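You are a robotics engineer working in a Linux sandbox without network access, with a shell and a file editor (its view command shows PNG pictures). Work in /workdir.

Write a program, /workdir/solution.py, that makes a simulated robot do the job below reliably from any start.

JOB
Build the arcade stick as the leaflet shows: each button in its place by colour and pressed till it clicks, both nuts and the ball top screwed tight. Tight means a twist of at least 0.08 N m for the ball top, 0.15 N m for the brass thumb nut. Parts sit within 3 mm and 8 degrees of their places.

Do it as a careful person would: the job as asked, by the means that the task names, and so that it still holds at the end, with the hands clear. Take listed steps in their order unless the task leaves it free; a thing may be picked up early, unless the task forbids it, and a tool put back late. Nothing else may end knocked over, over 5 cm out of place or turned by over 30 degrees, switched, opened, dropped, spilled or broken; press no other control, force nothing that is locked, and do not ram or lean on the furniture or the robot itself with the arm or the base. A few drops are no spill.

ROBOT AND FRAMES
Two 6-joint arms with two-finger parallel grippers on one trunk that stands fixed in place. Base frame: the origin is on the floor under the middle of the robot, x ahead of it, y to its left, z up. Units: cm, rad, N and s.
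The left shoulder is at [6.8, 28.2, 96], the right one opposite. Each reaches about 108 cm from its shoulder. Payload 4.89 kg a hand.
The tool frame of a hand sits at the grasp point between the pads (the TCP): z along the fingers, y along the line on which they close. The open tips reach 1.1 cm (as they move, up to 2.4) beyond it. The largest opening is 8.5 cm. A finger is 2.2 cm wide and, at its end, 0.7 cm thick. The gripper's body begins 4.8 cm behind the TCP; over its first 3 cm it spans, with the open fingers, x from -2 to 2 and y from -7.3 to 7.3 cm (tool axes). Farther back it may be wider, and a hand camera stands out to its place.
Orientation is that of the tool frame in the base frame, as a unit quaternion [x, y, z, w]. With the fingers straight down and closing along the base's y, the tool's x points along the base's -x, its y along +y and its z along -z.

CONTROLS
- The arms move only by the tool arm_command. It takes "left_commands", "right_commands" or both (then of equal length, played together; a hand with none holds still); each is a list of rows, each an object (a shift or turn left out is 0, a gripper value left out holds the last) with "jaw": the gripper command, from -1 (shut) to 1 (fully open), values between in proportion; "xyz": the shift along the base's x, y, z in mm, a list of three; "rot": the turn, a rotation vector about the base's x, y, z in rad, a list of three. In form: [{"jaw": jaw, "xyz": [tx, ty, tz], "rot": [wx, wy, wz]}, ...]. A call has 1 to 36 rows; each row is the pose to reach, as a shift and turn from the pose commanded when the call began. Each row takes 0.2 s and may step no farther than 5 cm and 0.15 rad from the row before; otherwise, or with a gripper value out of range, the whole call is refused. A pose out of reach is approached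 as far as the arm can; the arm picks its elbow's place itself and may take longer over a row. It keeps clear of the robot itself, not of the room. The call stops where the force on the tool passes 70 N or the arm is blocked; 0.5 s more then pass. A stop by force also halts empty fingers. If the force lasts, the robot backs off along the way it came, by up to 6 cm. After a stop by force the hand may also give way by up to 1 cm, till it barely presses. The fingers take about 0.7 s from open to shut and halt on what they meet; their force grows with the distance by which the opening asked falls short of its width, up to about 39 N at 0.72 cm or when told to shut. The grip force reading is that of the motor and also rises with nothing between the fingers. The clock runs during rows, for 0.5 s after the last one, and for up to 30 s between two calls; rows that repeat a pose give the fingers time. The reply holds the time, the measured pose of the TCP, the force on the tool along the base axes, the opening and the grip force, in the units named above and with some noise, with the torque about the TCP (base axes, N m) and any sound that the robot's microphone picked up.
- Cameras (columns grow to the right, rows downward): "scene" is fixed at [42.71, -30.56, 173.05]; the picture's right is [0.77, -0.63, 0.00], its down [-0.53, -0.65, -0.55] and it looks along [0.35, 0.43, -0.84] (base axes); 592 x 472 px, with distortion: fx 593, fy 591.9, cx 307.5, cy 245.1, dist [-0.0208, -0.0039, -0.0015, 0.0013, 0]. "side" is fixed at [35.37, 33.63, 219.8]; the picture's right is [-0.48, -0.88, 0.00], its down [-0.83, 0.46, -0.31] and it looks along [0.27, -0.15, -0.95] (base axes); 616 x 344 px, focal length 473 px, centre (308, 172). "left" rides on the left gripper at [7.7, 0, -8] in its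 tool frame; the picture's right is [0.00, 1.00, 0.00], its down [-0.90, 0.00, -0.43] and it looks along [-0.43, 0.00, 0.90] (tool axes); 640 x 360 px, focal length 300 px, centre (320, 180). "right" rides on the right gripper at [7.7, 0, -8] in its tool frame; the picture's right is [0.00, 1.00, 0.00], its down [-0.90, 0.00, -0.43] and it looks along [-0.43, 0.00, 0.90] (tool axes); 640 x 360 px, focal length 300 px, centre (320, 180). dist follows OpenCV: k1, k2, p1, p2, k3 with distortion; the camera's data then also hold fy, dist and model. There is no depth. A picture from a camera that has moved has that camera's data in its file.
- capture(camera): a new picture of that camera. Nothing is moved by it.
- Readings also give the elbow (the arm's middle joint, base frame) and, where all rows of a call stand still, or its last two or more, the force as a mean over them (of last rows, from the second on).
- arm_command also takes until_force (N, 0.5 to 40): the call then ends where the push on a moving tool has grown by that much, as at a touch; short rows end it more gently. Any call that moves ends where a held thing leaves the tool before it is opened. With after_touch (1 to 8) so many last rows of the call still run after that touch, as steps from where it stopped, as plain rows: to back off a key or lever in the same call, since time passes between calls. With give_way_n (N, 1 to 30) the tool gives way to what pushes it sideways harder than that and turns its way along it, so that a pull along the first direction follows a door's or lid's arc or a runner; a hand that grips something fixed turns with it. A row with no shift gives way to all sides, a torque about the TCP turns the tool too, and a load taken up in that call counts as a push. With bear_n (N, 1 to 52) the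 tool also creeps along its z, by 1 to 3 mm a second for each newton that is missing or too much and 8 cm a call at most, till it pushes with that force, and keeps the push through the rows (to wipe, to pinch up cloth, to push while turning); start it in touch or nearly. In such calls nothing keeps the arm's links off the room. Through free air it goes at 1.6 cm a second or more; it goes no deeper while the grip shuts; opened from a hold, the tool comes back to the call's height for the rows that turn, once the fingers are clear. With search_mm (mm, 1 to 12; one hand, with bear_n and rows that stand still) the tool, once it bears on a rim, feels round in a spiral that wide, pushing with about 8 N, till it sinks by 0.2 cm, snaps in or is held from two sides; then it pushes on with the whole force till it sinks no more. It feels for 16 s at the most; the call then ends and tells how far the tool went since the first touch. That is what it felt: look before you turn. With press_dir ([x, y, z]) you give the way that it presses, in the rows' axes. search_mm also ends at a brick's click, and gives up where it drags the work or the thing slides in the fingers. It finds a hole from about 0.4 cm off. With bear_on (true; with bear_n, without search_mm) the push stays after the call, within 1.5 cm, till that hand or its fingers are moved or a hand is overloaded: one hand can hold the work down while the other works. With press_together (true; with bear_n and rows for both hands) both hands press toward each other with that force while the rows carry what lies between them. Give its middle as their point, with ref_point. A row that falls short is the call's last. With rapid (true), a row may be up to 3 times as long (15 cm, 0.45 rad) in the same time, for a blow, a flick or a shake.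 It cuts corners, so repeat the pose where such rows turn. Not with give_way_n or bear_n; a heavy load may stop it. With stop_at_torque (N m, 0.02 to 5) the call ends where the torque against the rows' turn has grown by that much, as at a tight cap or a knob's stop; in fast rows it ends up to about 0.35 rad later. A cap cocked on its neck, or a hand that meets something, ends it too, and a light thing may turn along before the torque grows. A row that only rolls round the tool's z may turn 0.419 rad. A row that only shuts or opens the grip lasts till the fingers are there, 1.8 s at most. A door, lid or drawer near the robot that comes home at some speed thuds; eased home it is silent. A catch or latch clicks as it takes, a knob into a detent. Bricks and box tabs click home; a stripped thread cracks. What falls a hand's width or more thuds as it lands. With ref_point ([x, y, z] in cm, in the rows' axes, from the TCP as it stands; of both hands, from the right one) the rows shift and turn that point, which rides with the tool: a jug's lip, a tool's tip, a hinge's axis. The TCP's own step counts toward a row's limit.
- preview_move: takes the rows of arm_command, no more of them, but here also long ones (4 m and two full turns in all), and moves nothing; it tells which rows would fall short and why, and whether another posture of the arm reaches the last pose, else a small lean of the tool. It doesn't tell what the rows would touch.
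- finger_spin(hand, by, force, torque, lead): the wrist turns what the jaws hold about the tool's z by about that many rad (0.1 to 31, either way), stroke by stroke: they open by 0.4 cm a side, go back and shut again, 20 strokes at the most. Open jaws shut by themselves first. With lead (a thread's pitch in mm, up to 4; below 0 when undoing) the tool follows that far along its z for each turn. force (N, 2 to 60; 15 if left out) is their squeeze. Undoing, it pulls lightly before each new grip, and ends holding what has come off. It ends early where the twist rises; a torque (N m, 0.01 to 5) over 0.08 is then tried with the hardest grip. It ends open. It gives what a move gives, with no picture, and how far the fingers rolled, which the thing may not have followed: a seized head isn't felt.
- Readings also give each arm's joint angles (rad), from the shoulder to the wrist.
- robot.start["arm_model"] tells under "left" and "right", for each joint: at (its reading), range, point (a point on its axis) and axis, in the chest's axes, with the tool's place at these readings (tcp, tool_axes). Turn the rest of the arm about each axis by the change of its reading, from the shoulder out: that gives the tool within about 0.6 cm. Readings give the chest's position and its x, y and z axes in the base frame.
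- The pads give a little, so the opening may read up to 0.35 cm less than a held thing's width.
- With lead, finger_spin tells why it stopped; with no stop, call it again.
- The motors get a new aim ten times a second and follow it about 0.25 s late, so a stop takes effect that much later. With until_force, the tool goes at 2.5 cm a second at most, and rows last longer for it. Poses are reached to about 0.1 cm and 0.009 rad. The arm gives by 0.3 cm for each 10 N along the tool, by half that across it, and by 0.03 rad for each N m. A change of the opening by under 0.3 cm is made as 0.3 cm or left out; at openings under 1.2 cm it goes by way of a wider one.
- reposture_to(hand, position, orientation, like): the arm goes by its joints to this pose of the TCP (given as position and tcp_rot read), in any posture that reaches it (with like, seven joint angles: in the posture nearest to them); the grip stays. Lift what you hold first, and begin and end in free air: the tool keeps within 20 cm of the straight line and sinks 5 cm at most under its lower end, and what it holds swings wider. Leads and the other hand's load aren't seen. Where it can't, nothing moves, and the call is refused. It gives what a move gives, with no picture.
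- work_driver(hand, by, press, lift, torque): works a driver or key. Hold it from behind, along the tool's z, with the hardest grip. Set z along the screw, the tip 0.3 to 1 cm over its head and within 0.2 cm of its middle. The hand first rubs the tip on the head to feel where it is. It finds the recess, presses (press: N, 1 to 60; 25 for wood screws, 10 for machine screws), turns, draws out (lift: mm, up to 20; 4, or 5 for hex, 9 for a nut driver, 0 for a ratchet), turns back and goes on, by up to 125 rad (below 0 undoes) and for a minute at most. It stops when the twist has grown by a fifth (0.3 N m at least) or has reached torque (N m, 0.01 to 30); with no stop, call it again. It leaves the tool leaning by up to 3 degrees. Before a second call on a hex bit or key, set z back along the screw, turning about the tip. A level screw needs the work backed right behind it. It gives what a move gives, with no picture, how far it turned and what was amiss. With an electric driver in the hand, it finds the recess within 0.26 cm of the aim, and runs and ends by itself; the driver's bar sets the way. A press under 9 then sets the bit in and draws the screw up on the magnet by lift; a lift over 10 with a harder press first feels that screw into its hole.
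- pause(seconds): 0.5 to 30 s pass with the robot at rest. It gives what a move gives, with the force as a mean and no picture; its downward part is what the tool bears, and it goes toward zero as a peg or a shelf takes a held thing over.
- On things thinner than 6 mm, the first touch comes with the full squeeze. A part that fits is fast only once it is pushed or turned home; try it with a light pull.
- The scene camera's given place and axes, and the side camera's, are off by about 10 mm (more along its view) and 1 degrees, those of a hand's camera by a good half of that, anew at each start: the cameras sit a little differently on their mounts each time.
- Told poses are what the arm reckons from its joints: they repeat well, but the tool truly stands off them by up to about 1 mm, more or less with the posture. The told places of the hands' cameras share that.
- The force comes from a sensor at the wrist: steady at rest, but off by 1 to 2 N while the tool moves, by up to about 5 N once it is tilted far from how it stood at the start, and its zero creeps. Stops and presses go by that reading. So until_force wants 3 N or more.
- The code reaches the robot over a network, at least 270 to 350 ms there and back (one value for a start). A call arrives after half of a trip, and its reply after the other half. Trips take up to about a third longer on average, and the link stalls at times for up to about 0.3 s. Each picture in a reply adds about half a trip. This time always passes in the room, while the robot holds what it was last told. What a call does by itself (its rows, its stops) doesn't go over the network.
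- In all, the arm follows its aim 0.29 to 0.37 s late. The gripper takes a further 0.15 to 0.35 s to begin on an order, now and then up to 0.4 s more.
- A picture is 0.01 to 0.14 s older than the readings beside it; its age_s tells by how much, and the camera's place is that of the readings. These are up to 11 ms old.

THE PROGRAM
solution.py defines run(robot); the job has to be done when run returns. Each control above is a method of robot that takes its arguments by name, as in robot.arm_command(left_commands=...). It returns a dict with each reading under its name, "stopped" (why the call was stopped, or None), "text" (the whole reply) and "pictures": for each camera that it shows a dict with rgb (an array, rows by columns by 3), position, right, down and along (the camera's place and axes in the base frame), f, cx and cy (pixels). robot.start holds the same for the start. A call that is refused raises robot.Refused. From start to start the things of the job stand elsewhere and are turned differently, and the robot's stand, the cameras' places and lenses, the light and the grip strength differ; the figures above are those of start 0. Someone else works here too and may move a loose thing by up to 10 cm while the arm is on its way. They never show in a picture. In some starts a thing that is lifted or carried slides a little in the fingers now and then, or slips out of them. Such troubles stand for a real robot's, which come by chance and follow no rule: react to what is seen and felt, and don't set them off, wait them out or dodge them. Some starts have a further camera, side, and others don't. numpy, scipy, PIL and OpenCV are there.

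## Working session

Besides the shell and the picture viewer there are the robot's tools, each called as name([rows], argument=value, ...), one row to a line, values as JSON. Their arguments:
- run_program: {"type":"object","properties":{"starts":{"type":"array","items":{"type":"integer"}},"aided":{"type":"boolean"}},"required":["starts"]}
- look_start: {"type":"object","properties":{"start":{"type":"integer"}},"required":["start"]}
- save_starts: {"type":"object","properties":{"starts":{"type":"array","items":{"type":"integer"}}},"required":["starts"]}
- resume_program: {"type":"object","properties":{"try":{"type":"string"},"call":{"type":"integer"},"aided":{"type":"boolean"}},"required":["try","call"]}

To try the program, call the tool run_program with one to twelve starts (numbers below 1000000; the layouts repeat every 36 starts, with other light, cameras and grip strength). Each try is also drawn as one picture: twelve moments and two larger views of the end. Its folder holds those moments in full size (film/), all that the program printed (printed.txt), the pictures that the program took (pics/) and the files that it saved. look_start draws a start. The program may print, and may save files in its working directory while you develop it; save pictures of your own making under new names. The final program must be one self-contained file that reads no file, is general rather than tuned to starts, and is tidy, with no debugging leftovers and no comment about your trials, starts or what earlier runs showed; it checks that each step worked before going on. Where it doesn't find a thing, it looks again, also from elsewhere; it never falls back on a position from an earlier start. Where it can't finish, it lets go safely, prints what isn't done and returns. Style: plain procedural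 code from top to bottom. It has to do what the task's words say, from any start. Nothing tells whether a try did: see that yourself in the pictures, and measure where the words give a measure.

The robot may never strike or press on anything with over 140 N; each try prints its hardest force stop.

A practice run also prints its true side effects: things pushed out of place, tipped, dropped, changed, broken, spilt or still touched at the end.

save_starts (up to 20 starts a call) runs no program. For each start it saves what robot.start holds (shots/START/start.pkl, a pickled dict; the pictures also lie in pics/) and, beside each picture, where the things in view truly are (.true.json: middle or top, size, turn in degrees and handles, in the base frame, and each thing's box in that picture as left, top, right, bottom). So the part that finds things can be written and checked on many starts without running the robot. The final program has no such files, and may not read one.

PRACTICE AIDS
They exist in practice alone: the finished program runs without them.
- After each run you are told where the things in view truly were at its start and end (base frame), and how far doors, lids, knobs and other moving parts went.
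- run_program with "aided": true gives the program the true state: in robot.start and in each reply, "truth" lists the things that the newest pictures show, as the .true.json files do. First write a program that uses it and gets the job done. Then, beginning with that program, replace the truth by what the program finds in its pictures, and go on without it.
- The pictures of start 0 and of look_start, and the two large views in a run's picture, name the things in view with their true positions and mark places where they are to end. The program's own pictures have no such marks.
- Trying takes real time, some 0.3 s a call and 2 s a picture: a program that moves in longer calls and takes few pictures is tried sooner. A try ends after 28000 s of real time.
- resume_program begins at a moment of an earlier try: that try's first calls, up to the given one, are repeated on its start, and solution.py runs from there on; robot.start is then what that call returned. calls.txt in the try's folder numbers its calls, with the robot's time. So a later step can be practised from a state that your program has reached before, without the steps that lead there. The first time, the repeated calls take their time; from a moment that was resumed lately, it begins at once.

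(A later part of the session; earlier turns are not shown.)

View /workdir/v/g.png

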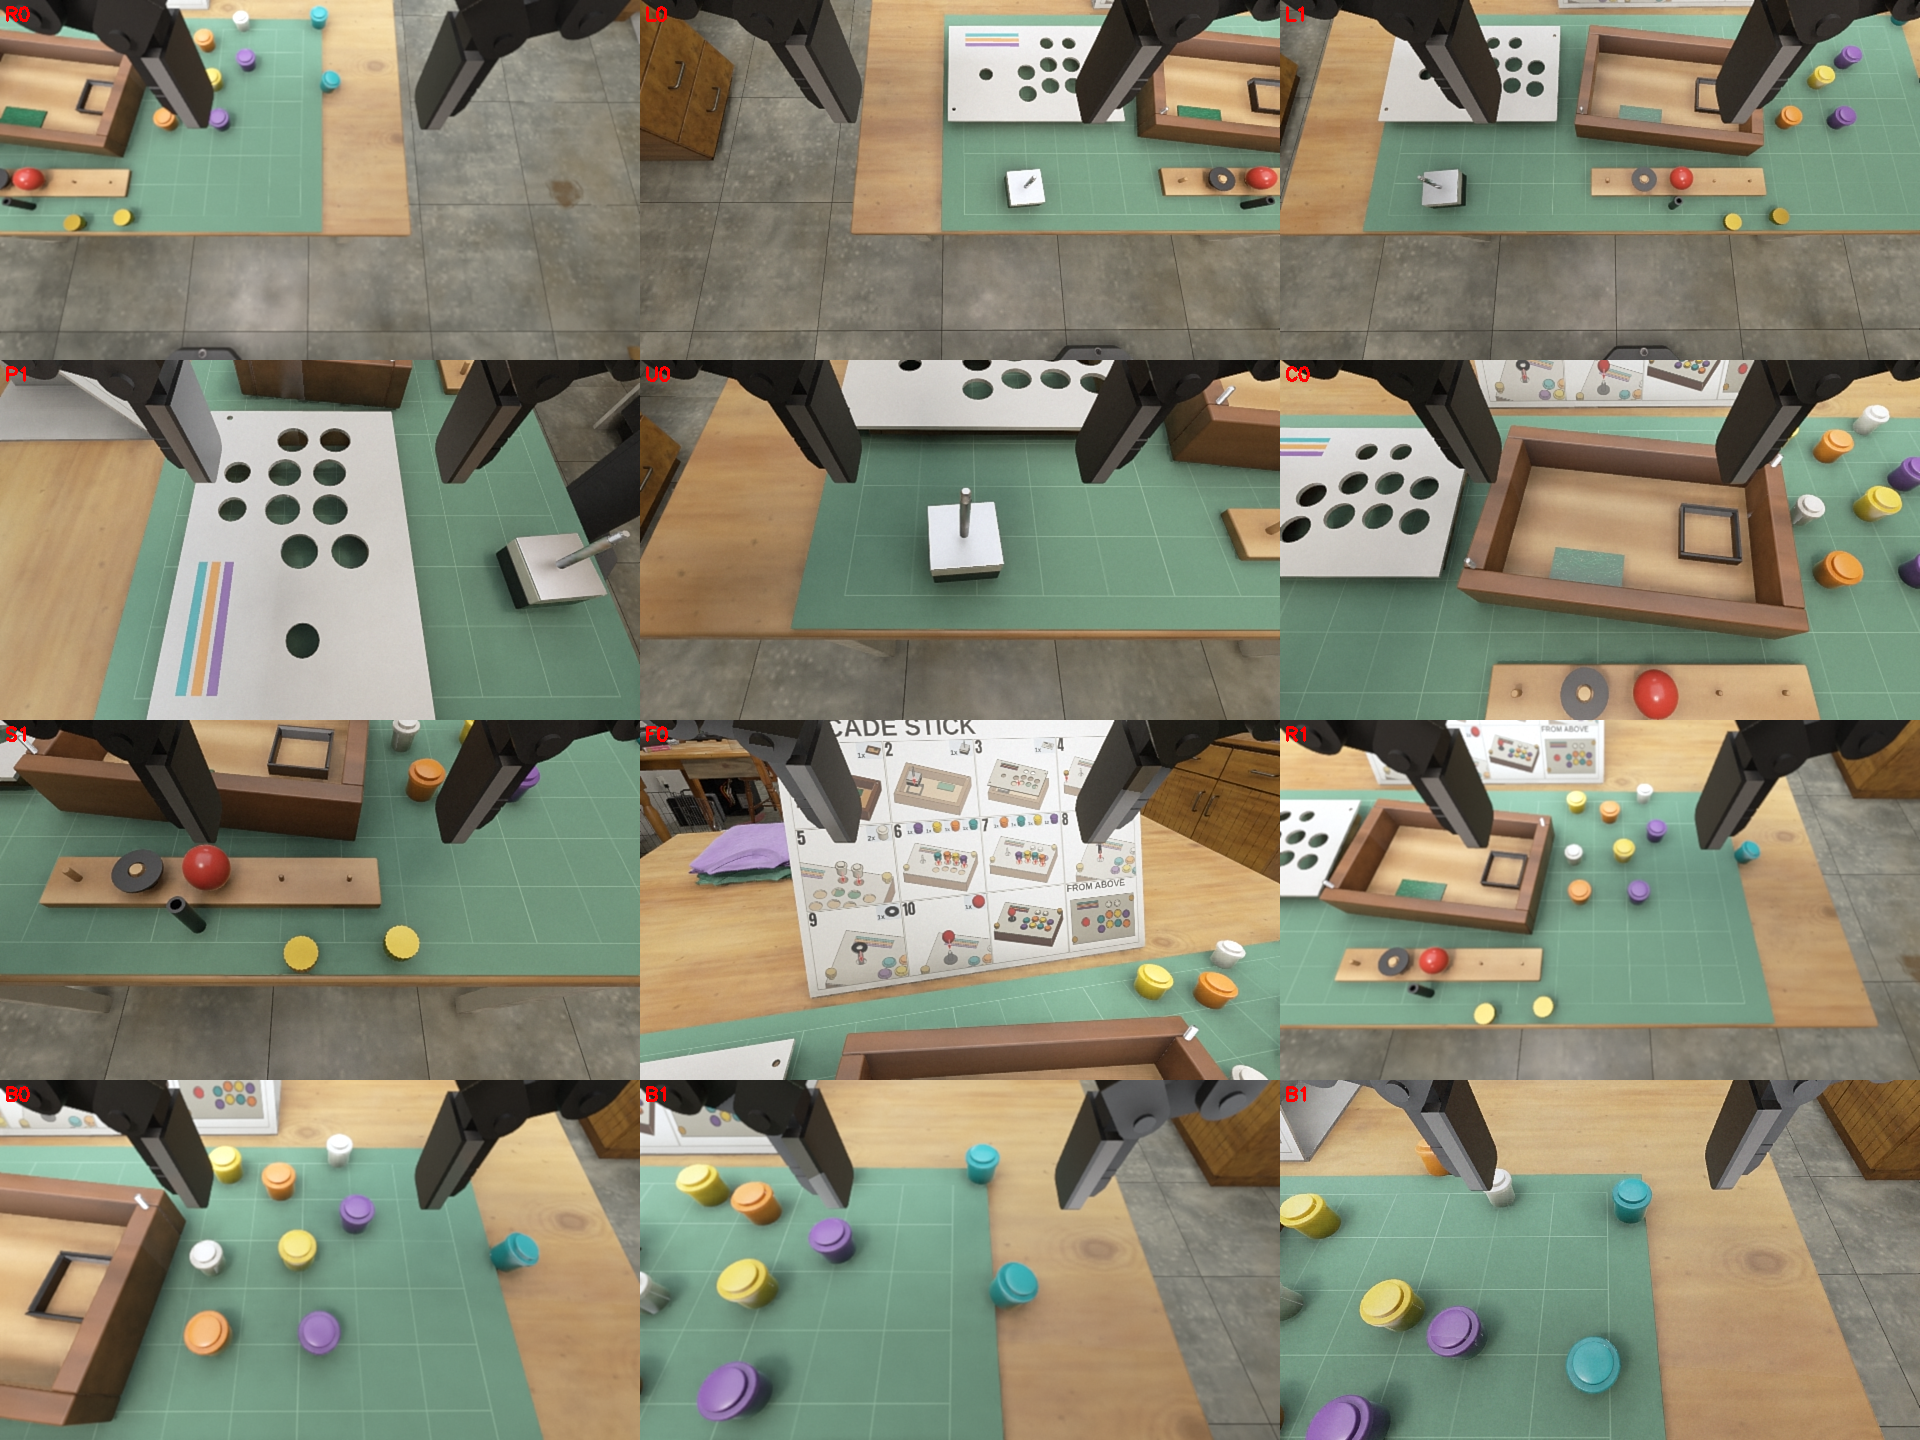

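View /workdir/v/g2.png

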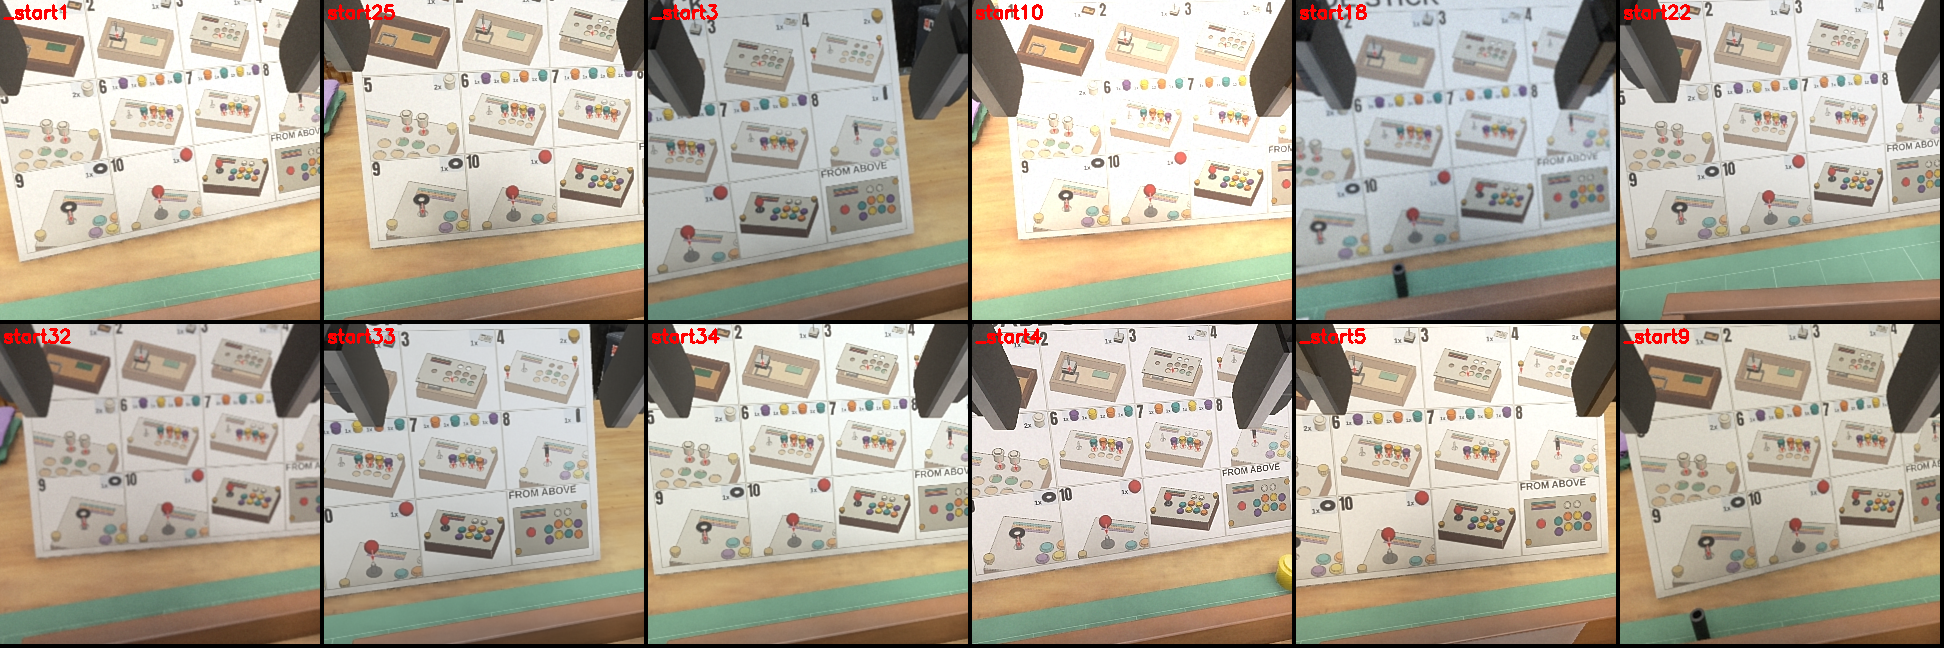

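```bash
cd /workdir && ls && cat base.py && cat cal0.py && cat solution.py
```

```text
base.py
c0.npy
cal0.py
cal1.py
crop.py
grid.py
mont.py
pics
rect.py
runs
shots
solution.py
start0
tr.py
v
import numpy as np, cv2, pickle
from scipy.spatial.transform import Rotation as Rot
S={}
DOWN=Rot.from_quat([0,1,0,0])
def pose(h):
    r=S['r']; return np.array(r[h+'_position'],float), Rot.from_quat(r[h+'_tcp_rot'])
def down(yaw=0.0,pitch=0.0,az=0.0):
    a=np.radians(az)
    return Rot.from_rotvec(np.radians(pitch)*np.array([np.sin(a),-np.cos(a),0]))*Rot.from_euler('z',yaw,degrees=True)*DOWN
def extra(r):
    return [l for l in r['text'].split('\n') if not l.startswith(('left_','right_','chest','time','left joints','right joints'))]
def show(h,r,tag=''):
    S['r']=r
    print(tag,r['time'],r[h+'_position'],np.round((pose(h)[1]*DOWN.inv()).as_rotvec(),3),'F',r[h+'_ft_force'],'T',r[h+'_ft_torque'],'w',r[h+'_gripper_width'],r[h+'_grasp_force'],extra(r))
def go(h,p,R=None,jaw=None,step=4.0,tag=None,hold=0,**kw):
    robot=S['robot']
    p0,R0=S['cmd'][h]
    if R is None: R=R0
    p=np.array(p,float); d=p-p0; w=(R*R0.inv()).as_rotvec()
    n=max(1,int(np.ceil(max(np.linalg.norm(d)/step,np.linalg.norm(w)/0.13))))
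    rows=[{'xyz':list(d*10*min(i+1,n)/n),'rot':list(w*min(i+1,n)/n)} for i in range(n+hold)]
    if jaw is not None:
        for r in rows: r['jaw']=jaw
    r=robot.arm_command(**{h+'_commands':rows},**kw)
    S['r']=r; S['cmd'][h]=(p,R)
    q,Q=pose(h)
    if r['stopped'] or np.linalg.norm(q-p)>1.5 or 'bear_n' in kw: S['cmd'][h]=q,Q
    if tag or extra(r): show(h,r,tag or '')
    return r
def rel(h,d,**kw): return go(h,S['cmd'][h][0]+d,**kw)
def grip(h,w,tag=None):
    r=S['robot'].arm_command(**{h+'_commands':[{'jaw':max(-1,w/4.25-1)}]}); S['r']=r
    if tag: show(h,r,tag)
def init(robot):
    S['robot']=robot; S['r']=robot.start; S['cmd']={h:pose(h) for h in('left','right')}
def snap(h,name):
    r=S['robot'].capture(camera=h); pic=r['pictures'][h]
    pic['reading']={k:v for k,v in S['r'].items() if k not in('pictures','text')}
    pickle.dump(pic,open(name+'.pkl','wb')); cv2.imwrite(name+'.png',pic['rgb'][:,:,::-1]); return pic
CAM=np.array([7.7,0,-8.0]); LOOK=np.array([-0.4316,0,0.902])
def view(h,target,dist,R,name):
    p=np.array(target,float)-R.apply(CAM+LOOK*dist)
    go(h,p,R); return snap(h,name)
import pickle, numpy as np, cv2
from scipy.spatial.transform import Rotation as Rot
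from scipy.optimize import least_squares
from scipy.ndimage import map_coordinates
def cam(pic,c=np.zeros(6)):
    R=np.array([pic['right'],pic['down'],pic['along']],float).T
    R=Rot.from_matrix(R).as_matrix()
    return np.array(pic['position'])+R@c[:3], R@Rot.from_rotvec(c[3:]).as_matrix()
def proj(pic,P,c=np.zeros(6)):
    o,R=cam(pic,c); q=(np.atleast_2d(P)-o)@R
    return q[:,:2]/q[:,2:]*300+[319.5,179.5]
def back(pic,uv,z,c=np.zeros(6)):
    o,R=cam(pic,c); uv=np.atleast_2d(uv); d=np.c_[(uv-[319.5,179.5])/300,np.ones(len(uv))]@R.T
    return o+d*((z-o[2])/d[:,2])[:,None]
def holes(pic):
    g=pic['rgb'].astype(np.float32).min(2)
    t=0.6*np.percentile(g,97)
    m=(g>t).astype(np.uint8)
    cs,h=cv2.findContours(m,cv2.RETR_CCOMP,cv2.CHAIN_APPROX_NONE)
    big=max([i for i in range(len(cs)) if h[0][i][3]<0],key=lambda i:cv2.contourArea(cs[i]))
    out=[]
    for i,c in enumerate(cs):
        if h[0][i][3]==big and len(c)>8:
            p=c[:,0].astype(float); ce=p.mean(0); n=p-ce; n/=np.linalg.norm(n,axis=1)[:,None]
            s=np.arange(-3,3.01,0.25); q=p[:,None]+n[:,None]*s[None,:,None]
            v=map_coordinates(g,[q[...,1],q[...,0]],order=1)
            mid=(v[:,:4].mean(1)+v[:,-4:].mean(1))/2
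            k=np.clip((v<mid[:,None]).sum(1),1,len(s)-1); r=np.arange(len(p))
            f=(mid-v[r,k-1])/(v[r,k]-v[r,k-1]+1e-6)
            out.append(p+n*(s[k-1]+0.25*np.clip(f,0,1))[:,None])
    return out
if __name__=='__main__':
    pics=[pickle.load(open(f'runs/005_start0/p{k}.pkl','rb')) for k in range(14)]
    H=[holes(p) for p in pics]
    ref=sorted([back(pics[8],h,78.2).mean(0)[:2] for h in H[8]],key=lambda a:(-round(a[1]),a[0]))
    ref=np.array([a for a in ref if not (a[0]>91 and a[1]>51)]); ref=ref[np.abs(ref[:,0]-87.4)<8.5]; ref=ref[np.abs(ref[:,1]-51)<13.6];print(len(ref))
    obs=[]
    for k,(p,hs) in enumerate(zip(pics,H)):
        for h in hs:
            P=back(p,h,78.2); d=np.linalg.norm(ref-P.mean(0)[:2],axis=1); j=d.argmin()
            rr=np.linalg.norm(P[:,:2]-P.mean(0)[:2],axis=1)
            if d[j]<1.8 and rr.std()<0.15 and rr.mean()<1.7:
                o=p['position'][:2]; n=P[:,:2]-P.mean(0)[:2]; n/=np.linalg.norm(n,axis=1)[:,None]
                t=(o-P.mean(0)[:2])/(p['position'][2]-78.2)
                near=n@t>-0.05
                obs.append((k,j,h[near]))
    N=len(ref)
    def res(x,per=False):
        c=x[:6]; z=x[6]; X=x[7:7+3*N].reshape(N,3); r=[]
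        for k,j,h in obs:
            P=back(pics[k],h,z,c); r.append(np.linalg.norm(P[:,:2]-X[j,:2],axis=1)-X[j,2])
        return r if per else np.concatenate(r)
    x0=np.r_[np.zeros(6),78.2,np.c_[ref,np.full(N,1.4)].ravel()]
    s=least_squares(res,x0,loss='soft_l1',f_scale=0.03)
    print(np.round(s.x[:7],4), res(s.x).std())
    X=s.x[7:].reshape(N,3)
    for a in X: print(np.round([51-a[1],a[0]-87.4,2*a[2]],3))
    np.save('c0.npy',s.x[:6])
    # per view residual shift
    for k in range(14):
        def r2(d):
            return np.concatenate([np.linalg.norm(back(pics[k],h,s.x[6]+d[2],s.x[:6])[:,:2]+d[:2]-X[j,:2],axis=1)-X[j,2] for kk,j,h in obs if kk==k])
        t=least_squares(r2,np.zeros(3)); print(k,np.round(t.x,3),round(t.fun.std(),4))
import numpy as np, cv2, pickle
from scipy.spatial.transform import Rotation as Rot
S={}
DOWN=Rot.from_quat([0,1,0,0])
def pose(h):
    r=S['r']; return np.array(r[h+'_position'],float), Rot.from_quat(r[h+'_tcp_rot'])
def down(yaw=0.0,pitch=0.0,az=0.0):
    a=np.radians(az)
    return Rot.from_rotvec(np.radians(pitch)*np.array([np.sin(a),-np.cos(a),0]))*Rot.from_euler('z',yaw,degrees=True)*DOWN
def extra(r):
    return [l for l in r['text'].split('\n') if not l.startswith(('left_','right_','chest','time','left joints','right joints'))]
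def show(h,r,tag=''):
    S['r']=r
    print(tag,r['time'],r[h+'_position'],np.round((pose(h)[1]*DOWN.inv()).as_rotvec(),3),'F',r[h+'_ft_force'],'T',r[h+'_ft_torque'],'w',r[h+'_gripper_width'],r[h+'_grasp_force'],extra(r))
def go(h,p,R=None,jaw=None,step=4.0,tag=None,hold=0,**kw):
    robot=S['robot']
    p0,R0=S['cmd'][h]
    if R is None: R=R0
    p=np.array(p,float); d=p-p0; w=(R*R0.inv()).as_rotvec()
    n=max(1,int(np.ceil(max(np.linalg.norm(d)/step,np.linalg.norm(w)/0.13))))
    rows=[{'xyz':list(d*10*min(i+1,n)/n),'rot':list(w*min(i+1,n)/n)} for i in range(n+hold)]
    if jaw is not None:
        for r in rows: r['jaw']=jaw
    r=robot.arm_command(**{h+'_commands':rows},**kw)
    S['r']=r; S['cmd'][h]=(p,R)
    q,Q=pose(h)
    if r['stopped'] or np.linalg.norm(q-p)>1.5 or 'bear_n' in kw: S['cmd'][h]=q,Q
    if tag or extra(r): show(h,r,tag or '')
    return r
def rel(h,d,**kw): return go(h,S['cmd'][h][0]+d,**kw)
def grip(h,w,tag=None):
    r=S['robot'].arm_command(**{h+'_commands':[{'jaw':max(-1,w/4.25-1)}]}); S['r']=r
    if tag: show(h,r,tag)
def init(robot):
    S['robot']=robot; S['r']=robot.start; S['cmd']={h:pose(h) for h in('left','right')}
def snap(h,name):
    r=S['robot'].capture(camera=h); pic=r['pictures'][h]
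    pic['reading']={k:v for k,v in S['r'].items() if k not in('pictures','text')}
    pickle.dump(pic,open(name+'.pkl','wb')); cv2.imwrite(name+'.png',pic['rgb'][:,:,::-1]); return pic
CAM=np.array([7.7,0,-8.0]); LOOK=np.array([-0.4316,0,0.902])
def view(h,target,dist,R,name):
    p=np.array(target,float)-R.apply(CAM+LOOK*dist)
    go(h,p,R); return snap(h,name)
import time
def run(robot):
    init(robot); h='left'; t0=time.time()
    T={}
    def learn(r):
        for t in r.get('truth',[]) if isinstance(r.get('truth'),list) else r.get('truth',{}).get('things',[]):
            T[(t['name'],tuple(t['centre']))]=t
    learn(robot.start)
    get=lambda n:[np.array(t['centre']) for t in T.values() if t['name']==n][0]
    pan=get('button panel'); case=get('arcade stick case')
    go('right',[58,-40,112],down(0,-10)); snap('right','R0')
    go(h,[58,48,112],down(0,-10)); snap(h,'L0')
    go(h,[58,15,112],down(0,-10)); snap(h,'L1')
    for k,(yaw,pitch,az,dist,du) in enumerate([(0,0,0,25,0),(-90,0,0,24,0),(0,-20,0,22,0),(90,0,0,24,0),(0,20,0,28,0)]):
        view(h,pan-[2,0,0],dist,down(yaw,pitch,az),f'P{k}')
    view(h,get('lever unit')-[0,0,2],22,down(0,0),'U0')
    view(h,case+[-2,3,0],28,down(0,0),'C0')
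    view(h,[case[0]-17,case[1]+8,77],23,down(0,0),'S0')
    view(h,[case[0]-17,case[1]-10,77],23,down(0,0),'S1')
    view(h,[case[0]-17,case[1]-10,77],21,down(-60,0),'S2')
    go(h,[case[0]+6,case[1]+4,100],down(-10,30,-10)); snap(h,'F0')
    go(h,[58,48,112],down(0,0))
    go('right',[62,-18,108],down(0,0)); snap('right','R1')
    view('right',[case[0]+2,case[1]-28,77],26,down(0,0),'B0')
    view('right',[case[0]+5,case[1]-42,77],23,down(0,5),'B1')
    pickle.dump(list(T.values()),open('truth.pkl','wb'))
    print('real',time.time()-t0)
```

```bash
cd /workdir && cat cal1.py rect.py tr.py mont.py grid.py crop.py; ls runs; ls runs/013_start4 | head -50; ls shots/0
```

```text
import pickle, numpy as np, cv2, sys
from cal0 import *
def holes2(pic,gam):
    g0=pic['rgb'].astype(np.float32).min(2); g=(pic['rgb'].astype(np.float32).mean(2)/255)**gam
    t=0.6*np.percentile(g0,97)
    m=(g0>t).astype(np.uint8)
    cs,h=cv2.findContours(m,cv2.RETR_CCOMP,cv2.CHAIN_APPROX_NONE)
    out=[]
    for i,c in enumerate(cs):
        if h[0][i][3]>=0 and len(c)>8:
            p=c[:,0].astype(float); ce=p.mean(0); n=p-ce; n/=np.linalg.norm(n,axis=1)[:,None]
            s=np.arange(-3,3.01,0.25); q=p[:,None]+n[:,None]*s[None,:,None]
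            v=map_coordinates(g,[q[...,1],q[...,0]],order=1)
            mid=(v[:,:4].mean(1)+v[:,-4:].mean(1))/2
            k=np.clip((v<mid[:,None]).sum(1),1,len(s)-1); r=np.arange(len(p))
            f=(mid-v[r,k-1])/(v[r,k]-v[r,k-1]+1e-6)
            out.append(p+n*(s[k-1]+0.25*np.clip(f,0,1))[:,None])
    return out
uv=np.array([[-13.2,-7,.3],[-7.85,-.5,1.2],[-1.1,-4.2,1.5],[-1.1,-.2,1.5],[2.7,-2.7,1.5],[2.7,1.3,1.5],[2.7,5.5,1.2],[6.5,-2.7,1.5],[6.5,1.3,1.5],[6.5,5.5,1.2],[10.3,-3.3,1.5],[10.3,.7,1.5],[13.2,7,.3]])
ref=np.c_[87.4+uv[:,1],51-uv[:,0],uv[:,2]]
pics=[pickle.load(open(f'runs/005_start0/p{k}.pkl','rb')) for k in range(14)]
c0=np.load('c0.npy')
for gam,free in((1,0),(2.2,0),(2.2,1),(2.2,2)):
    obs=[]
    for k,p in enumerate(pics):
        for h in holes2(p,gam):
            P=back(p,h,78.2,c0); d=np.linalg.norm(ref[:,:2]-P.mean(0)[:2],axis=1); j=d.argmin()
            if d[j]<0.5:
                o=p['position'][:2]; n=P[:,:2]-P.mean(0)[:2]; n/=np.linalg.norm(n,axis=1)[:,None]
                t=(o-P.mean(0)[:2])/(p['position'][2]-78.2)
                obs.append((k,j,h[n@t>-0.02]))
    N=len(ref)
    def res(x):
        c=x[:6]; z=x[6]; X=x[11:].reshape(N,3); r=[]
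        for k,j,h in obs:
            hh=(h-[319.5,179.5]-x[8:10])*(1+x[7]); hh=hh*(1+x[10]*(hh**2).sum(1)/9e4)[:,None]+[319.5,179.5]
            P=back(pics[k],hh,z,c); r.append(np.linalg.norm(P[:,:2]-X[j,:2],axis=1)-X[j,2])
        return np.r_[np.concatenate(r),x[7]*(1e3 if free<1 else 0),x[8:11]*(1e3 if free<2 else 0)]
    s=least_squares(res,np.r_[c0,78.2,0,0,0,0,ref.ravel()],loss='soft_l1',f_scale=0.02)
    print(gam,free,np.round(s.x[:11],4).tolist(), np.median(abs(s.fun)))
    X=s.x[11:].reshape(N,3); a=np.arctan2(X[7,0]-X[4,0],X[4,1]-X[7,1])
    U=np.c_[-X[:,1],X[:,0]]; U-=(U[0]+U[-1])/2; U=U@np.array([[np.cos(a),-np.sin(a)],[np.sin(a),np.cos(a)]])
    print(np.degrees(a),(X[0]+X[-1])/2); print(np.round(np.c_[U,2*X[:,2]],3).T)
import pickle, numpy as np, cv2
from cal0 import proj, back, cam
def L(f): return pickle.load(open(f,'rb'))
def plane(pic,o,ex,ey,w,h,c,k=100,step=0.5,lab=(0,0)):
    xs=(np.arange(int(w*k))-w*k/2)/k; ys=(h*k/2-np.arange(int(h*k)))/k
    X,Y=np.meshgrid(xs,ys); P=np.array(o)+X[...,None]*ex+Y[...,None]*ey
    uv=proj(pic,P.reshape(-1,3),c).reshape(X.shape+(2,)).astype(np.float32)
    im=cv2.remap(pic['rgb'][:,:,::-1],uv[...,0],uv[...,1],cv2.INTER_CUBIC).copy()
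    ov=im.copy()
    for x in np.arange(-20,20,step):
        px=int(round((x-lab[0]%step+w/2)*k)); cv2.line(ov,(px,0),(px,im.shape[0]),(255,255,0),1); cv2.putText(im,'%.1f'%(x+lab[0]-lab[0]%step),(px+1,12),0,0.35,(0,0,255),1)
        py=int(round((h/2-x+lab[1]%step)*k)); cv2.line(ov,(0,py),(im.shape[1],py),(255,255,0),1); cv2.putText(im,'%.1f'%(x+lab[1]-lab[1]%step),(0,py-1),0,0.35,(0,0,255),1)
    return cv2.addWeighted(im,0.7,ov,0.3,0)
def vert(pic,o,w,h,c,k=100):
    d=np.array(o)-cam(pic,c)[0]; d[2]=0; d/=np.linalg.norm(d)
    return plane(pic,o,np.array([d[1],-d[0],0]),np.array([0,0,1.]),w,h,c,k,lab=(0,o[2]))
def top(pic,o,w,h,c,k=100,step=0.5):
    return plane(pic,o,np.array([0,-1.,0]),np.array([1.,0,0]),w,h,c,k,step)
def tri(obs,c):
    A=np.zeros((3,3)); b=np.zeros(3)
    for pic,uv in obs:
        o=cam(pic,c)[0]; d=back(pic,uv,0,c)[0]-o; d/=np.linalg.norm(d); M=np.eye(3)-np.outer(d,d); A+=M; b+=M@o
    return np.linalg.solve(A,b)
def hs(ims):
    H=max(i.shape[0] for i in ims); return np.hstack([cv2.copyMakeBorder(i,0,H-i.shape[0],0,4,cv2.BORDER_CONSTANT) for i in ims])
def vs(ims):
    W=max(i.shape[1] for i in ims); return np.vstack([cv2.copyMakeBorder(i,0,4,0,W-i.shape[1],cv2.BORDER_CONSTANT) for i in ims])
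import json, glob
def truth(i):
    T={}
    for f in sorted(glob.glob(f'shots/{i}/pics/*.true.json')):
        for t in json.load(open(f))['things']:
            T[(t['name'],tuple(t['centre']))]=t
    return list(T.values())
if __name__=='__main__':
    for i in range(36):
        T=truth(i)
        s=f'{i}: '
        for t in sorted(T,key=lambda t:t['name']):
            if 'arcade button' in t['name'] and t['tilt']==0: continue
            n=t['name'].split()
            s+=f"{n[0][0] if n[0]=='small' else ''}{n[-1]} {t['centre'][0]:.0f},{t['centre'][1]:.0f},{t['centre'][2]:.1f}"+(f" y{t['yaw']:.0f}" if n[-1] in('case','panel','unit') else '')+(f" T{t['tilt']}" if t['tilt'] else '')+' | '
        b=[t['centre'] for t in T if 'arcade button' in t['name']]
        print(s, len(b), 'x',min(c[0] for c in b),max(c[0] for c in b),'y',min(c[1] for c in b),max(c[1] for c in b))
import pickle, numpy as np, cv2, sys
def load(i): return pickle.load(open(f'shots/{i}/start.pkl','rb'))
if __name__=='__main__':
    for g in range(6):
        ims=[]
        for i in range(g*6,g*6+6):
            s=load(i); im=s['pictures']['scene']['rgb'][:,:,::-1].copy()
            print(i, im.shape, s['pictures']['scene']['f'], s['pictures']['scene']['position'], list(s['pictures']), s['left_position'], s['right_position'], s['chest position'])
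            c=np.zeros((500,660,3),np.uint8); k=min(660/im.shape[1],500/im.shape[0]); im=cv2.resize(im,None,fx=k,fy=k); c[:im.shape[0],:im.shape[1]]=im[:500,:660]
            cv2.putText(c,str(i),(5,25),0,1,(0,0,255),2); ims.append(c)
        cv2.imwrite(f'v/m{g}.png',np.vstack([np.hstack(ims[:3]),np.hstack(ims[3:])]))
import sys, cv2, numpy as np
def grid(files, cols, out, k=1.0, rot=False):
    ims=[cv2.imread(f) for f in files]
    H=max(i.shape[0] for i in ims); W=max(i.shape[1] for i in ims)
    o=[]
    for f,i in zip(files,ims):
        if rot: i=i[::-1,::-1]
        c=np.zeros((H,W,3),np.uint8); c[:i.shape[0],:i.shape[1]]=i
        if k!=1: c=cv2.resize(c,None,fx=k,fy=k,interpolation=cv2.INTER_CUBIC)
        cv2.putText(c,f.split('/')[-1][:-4],(5,20),0,0.6,(0,0,255),2); o.append(c)
    while len(o)%cols: o.append(np.zeros_like(o[0]))
    cv2.imwrite(out,np.vstack([np.hstack(o[i:i+cols]) for i in range(0,len(o),cols)]))
if __name__=='__main__':
    grid(sys.argv[5:],int(sys.argv[2]),sys.argv[1],float(sys.argv[3]),sys.argv[4]=='r')
import sys, cv2, numpy as np
def crops(items,out,cols=3,size=600):
    o=[]
    for f,x,y,w in items:
        im=cv2.imread(f)[::-1,::-1]
        im=cv2.copyMakeBorder(im,w,w,w,w,cv2.BORDER_CONSTANT)
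        c=cv2.resize(im[y+w-w//2:y+w+w//2,x+w-w//2:x+w+w//2],(size,size),interpolation=cv2.INTER_CUBIC)
        cv2.putText(c,f.split('/')[-1][:-4],(5,20),0,0.6,(0,0,255),2); o.append(c)
    while len(o)%cols: o.append(np.zeros_like(o[0]))
    cv2.imwrite(out,np.vstack([np.hstack(o[i:i+cols]) for i in range(0,len(o),cols)]))
003_start22
004_start0
005_start0
006_start0
007_start0
008_start0
009_start0
010_start0
011_start0
012_start1
012_start25
012_start3
013_start10
013_start18
013_start22
013_start32
013_start33
013_start34
013_start4
013_start5
013_start9
B0.pkl
B0.png
B1.pkl
B1.png
C0.pkl
C0.png
F0.pkl
F0.png
L0.pkl
L0.png
L1.pkl
L1.png
P0.pkl
P0.png
P1.pkl
P1.png
P2.pkl
P2.png
P3.pkl
P3.png
P4.pkl
P4.png
R0.pkl
R0.png
R1.pkl
R1.png
S0.pkl
S0.png
S1.pkl
S1.png
S2.pkl
S2.png
U0.pkl
U0.png
calls.txt
film
film.png
pics
printed.txt
solution.py
truth.pkl
pics
start.pkl
```

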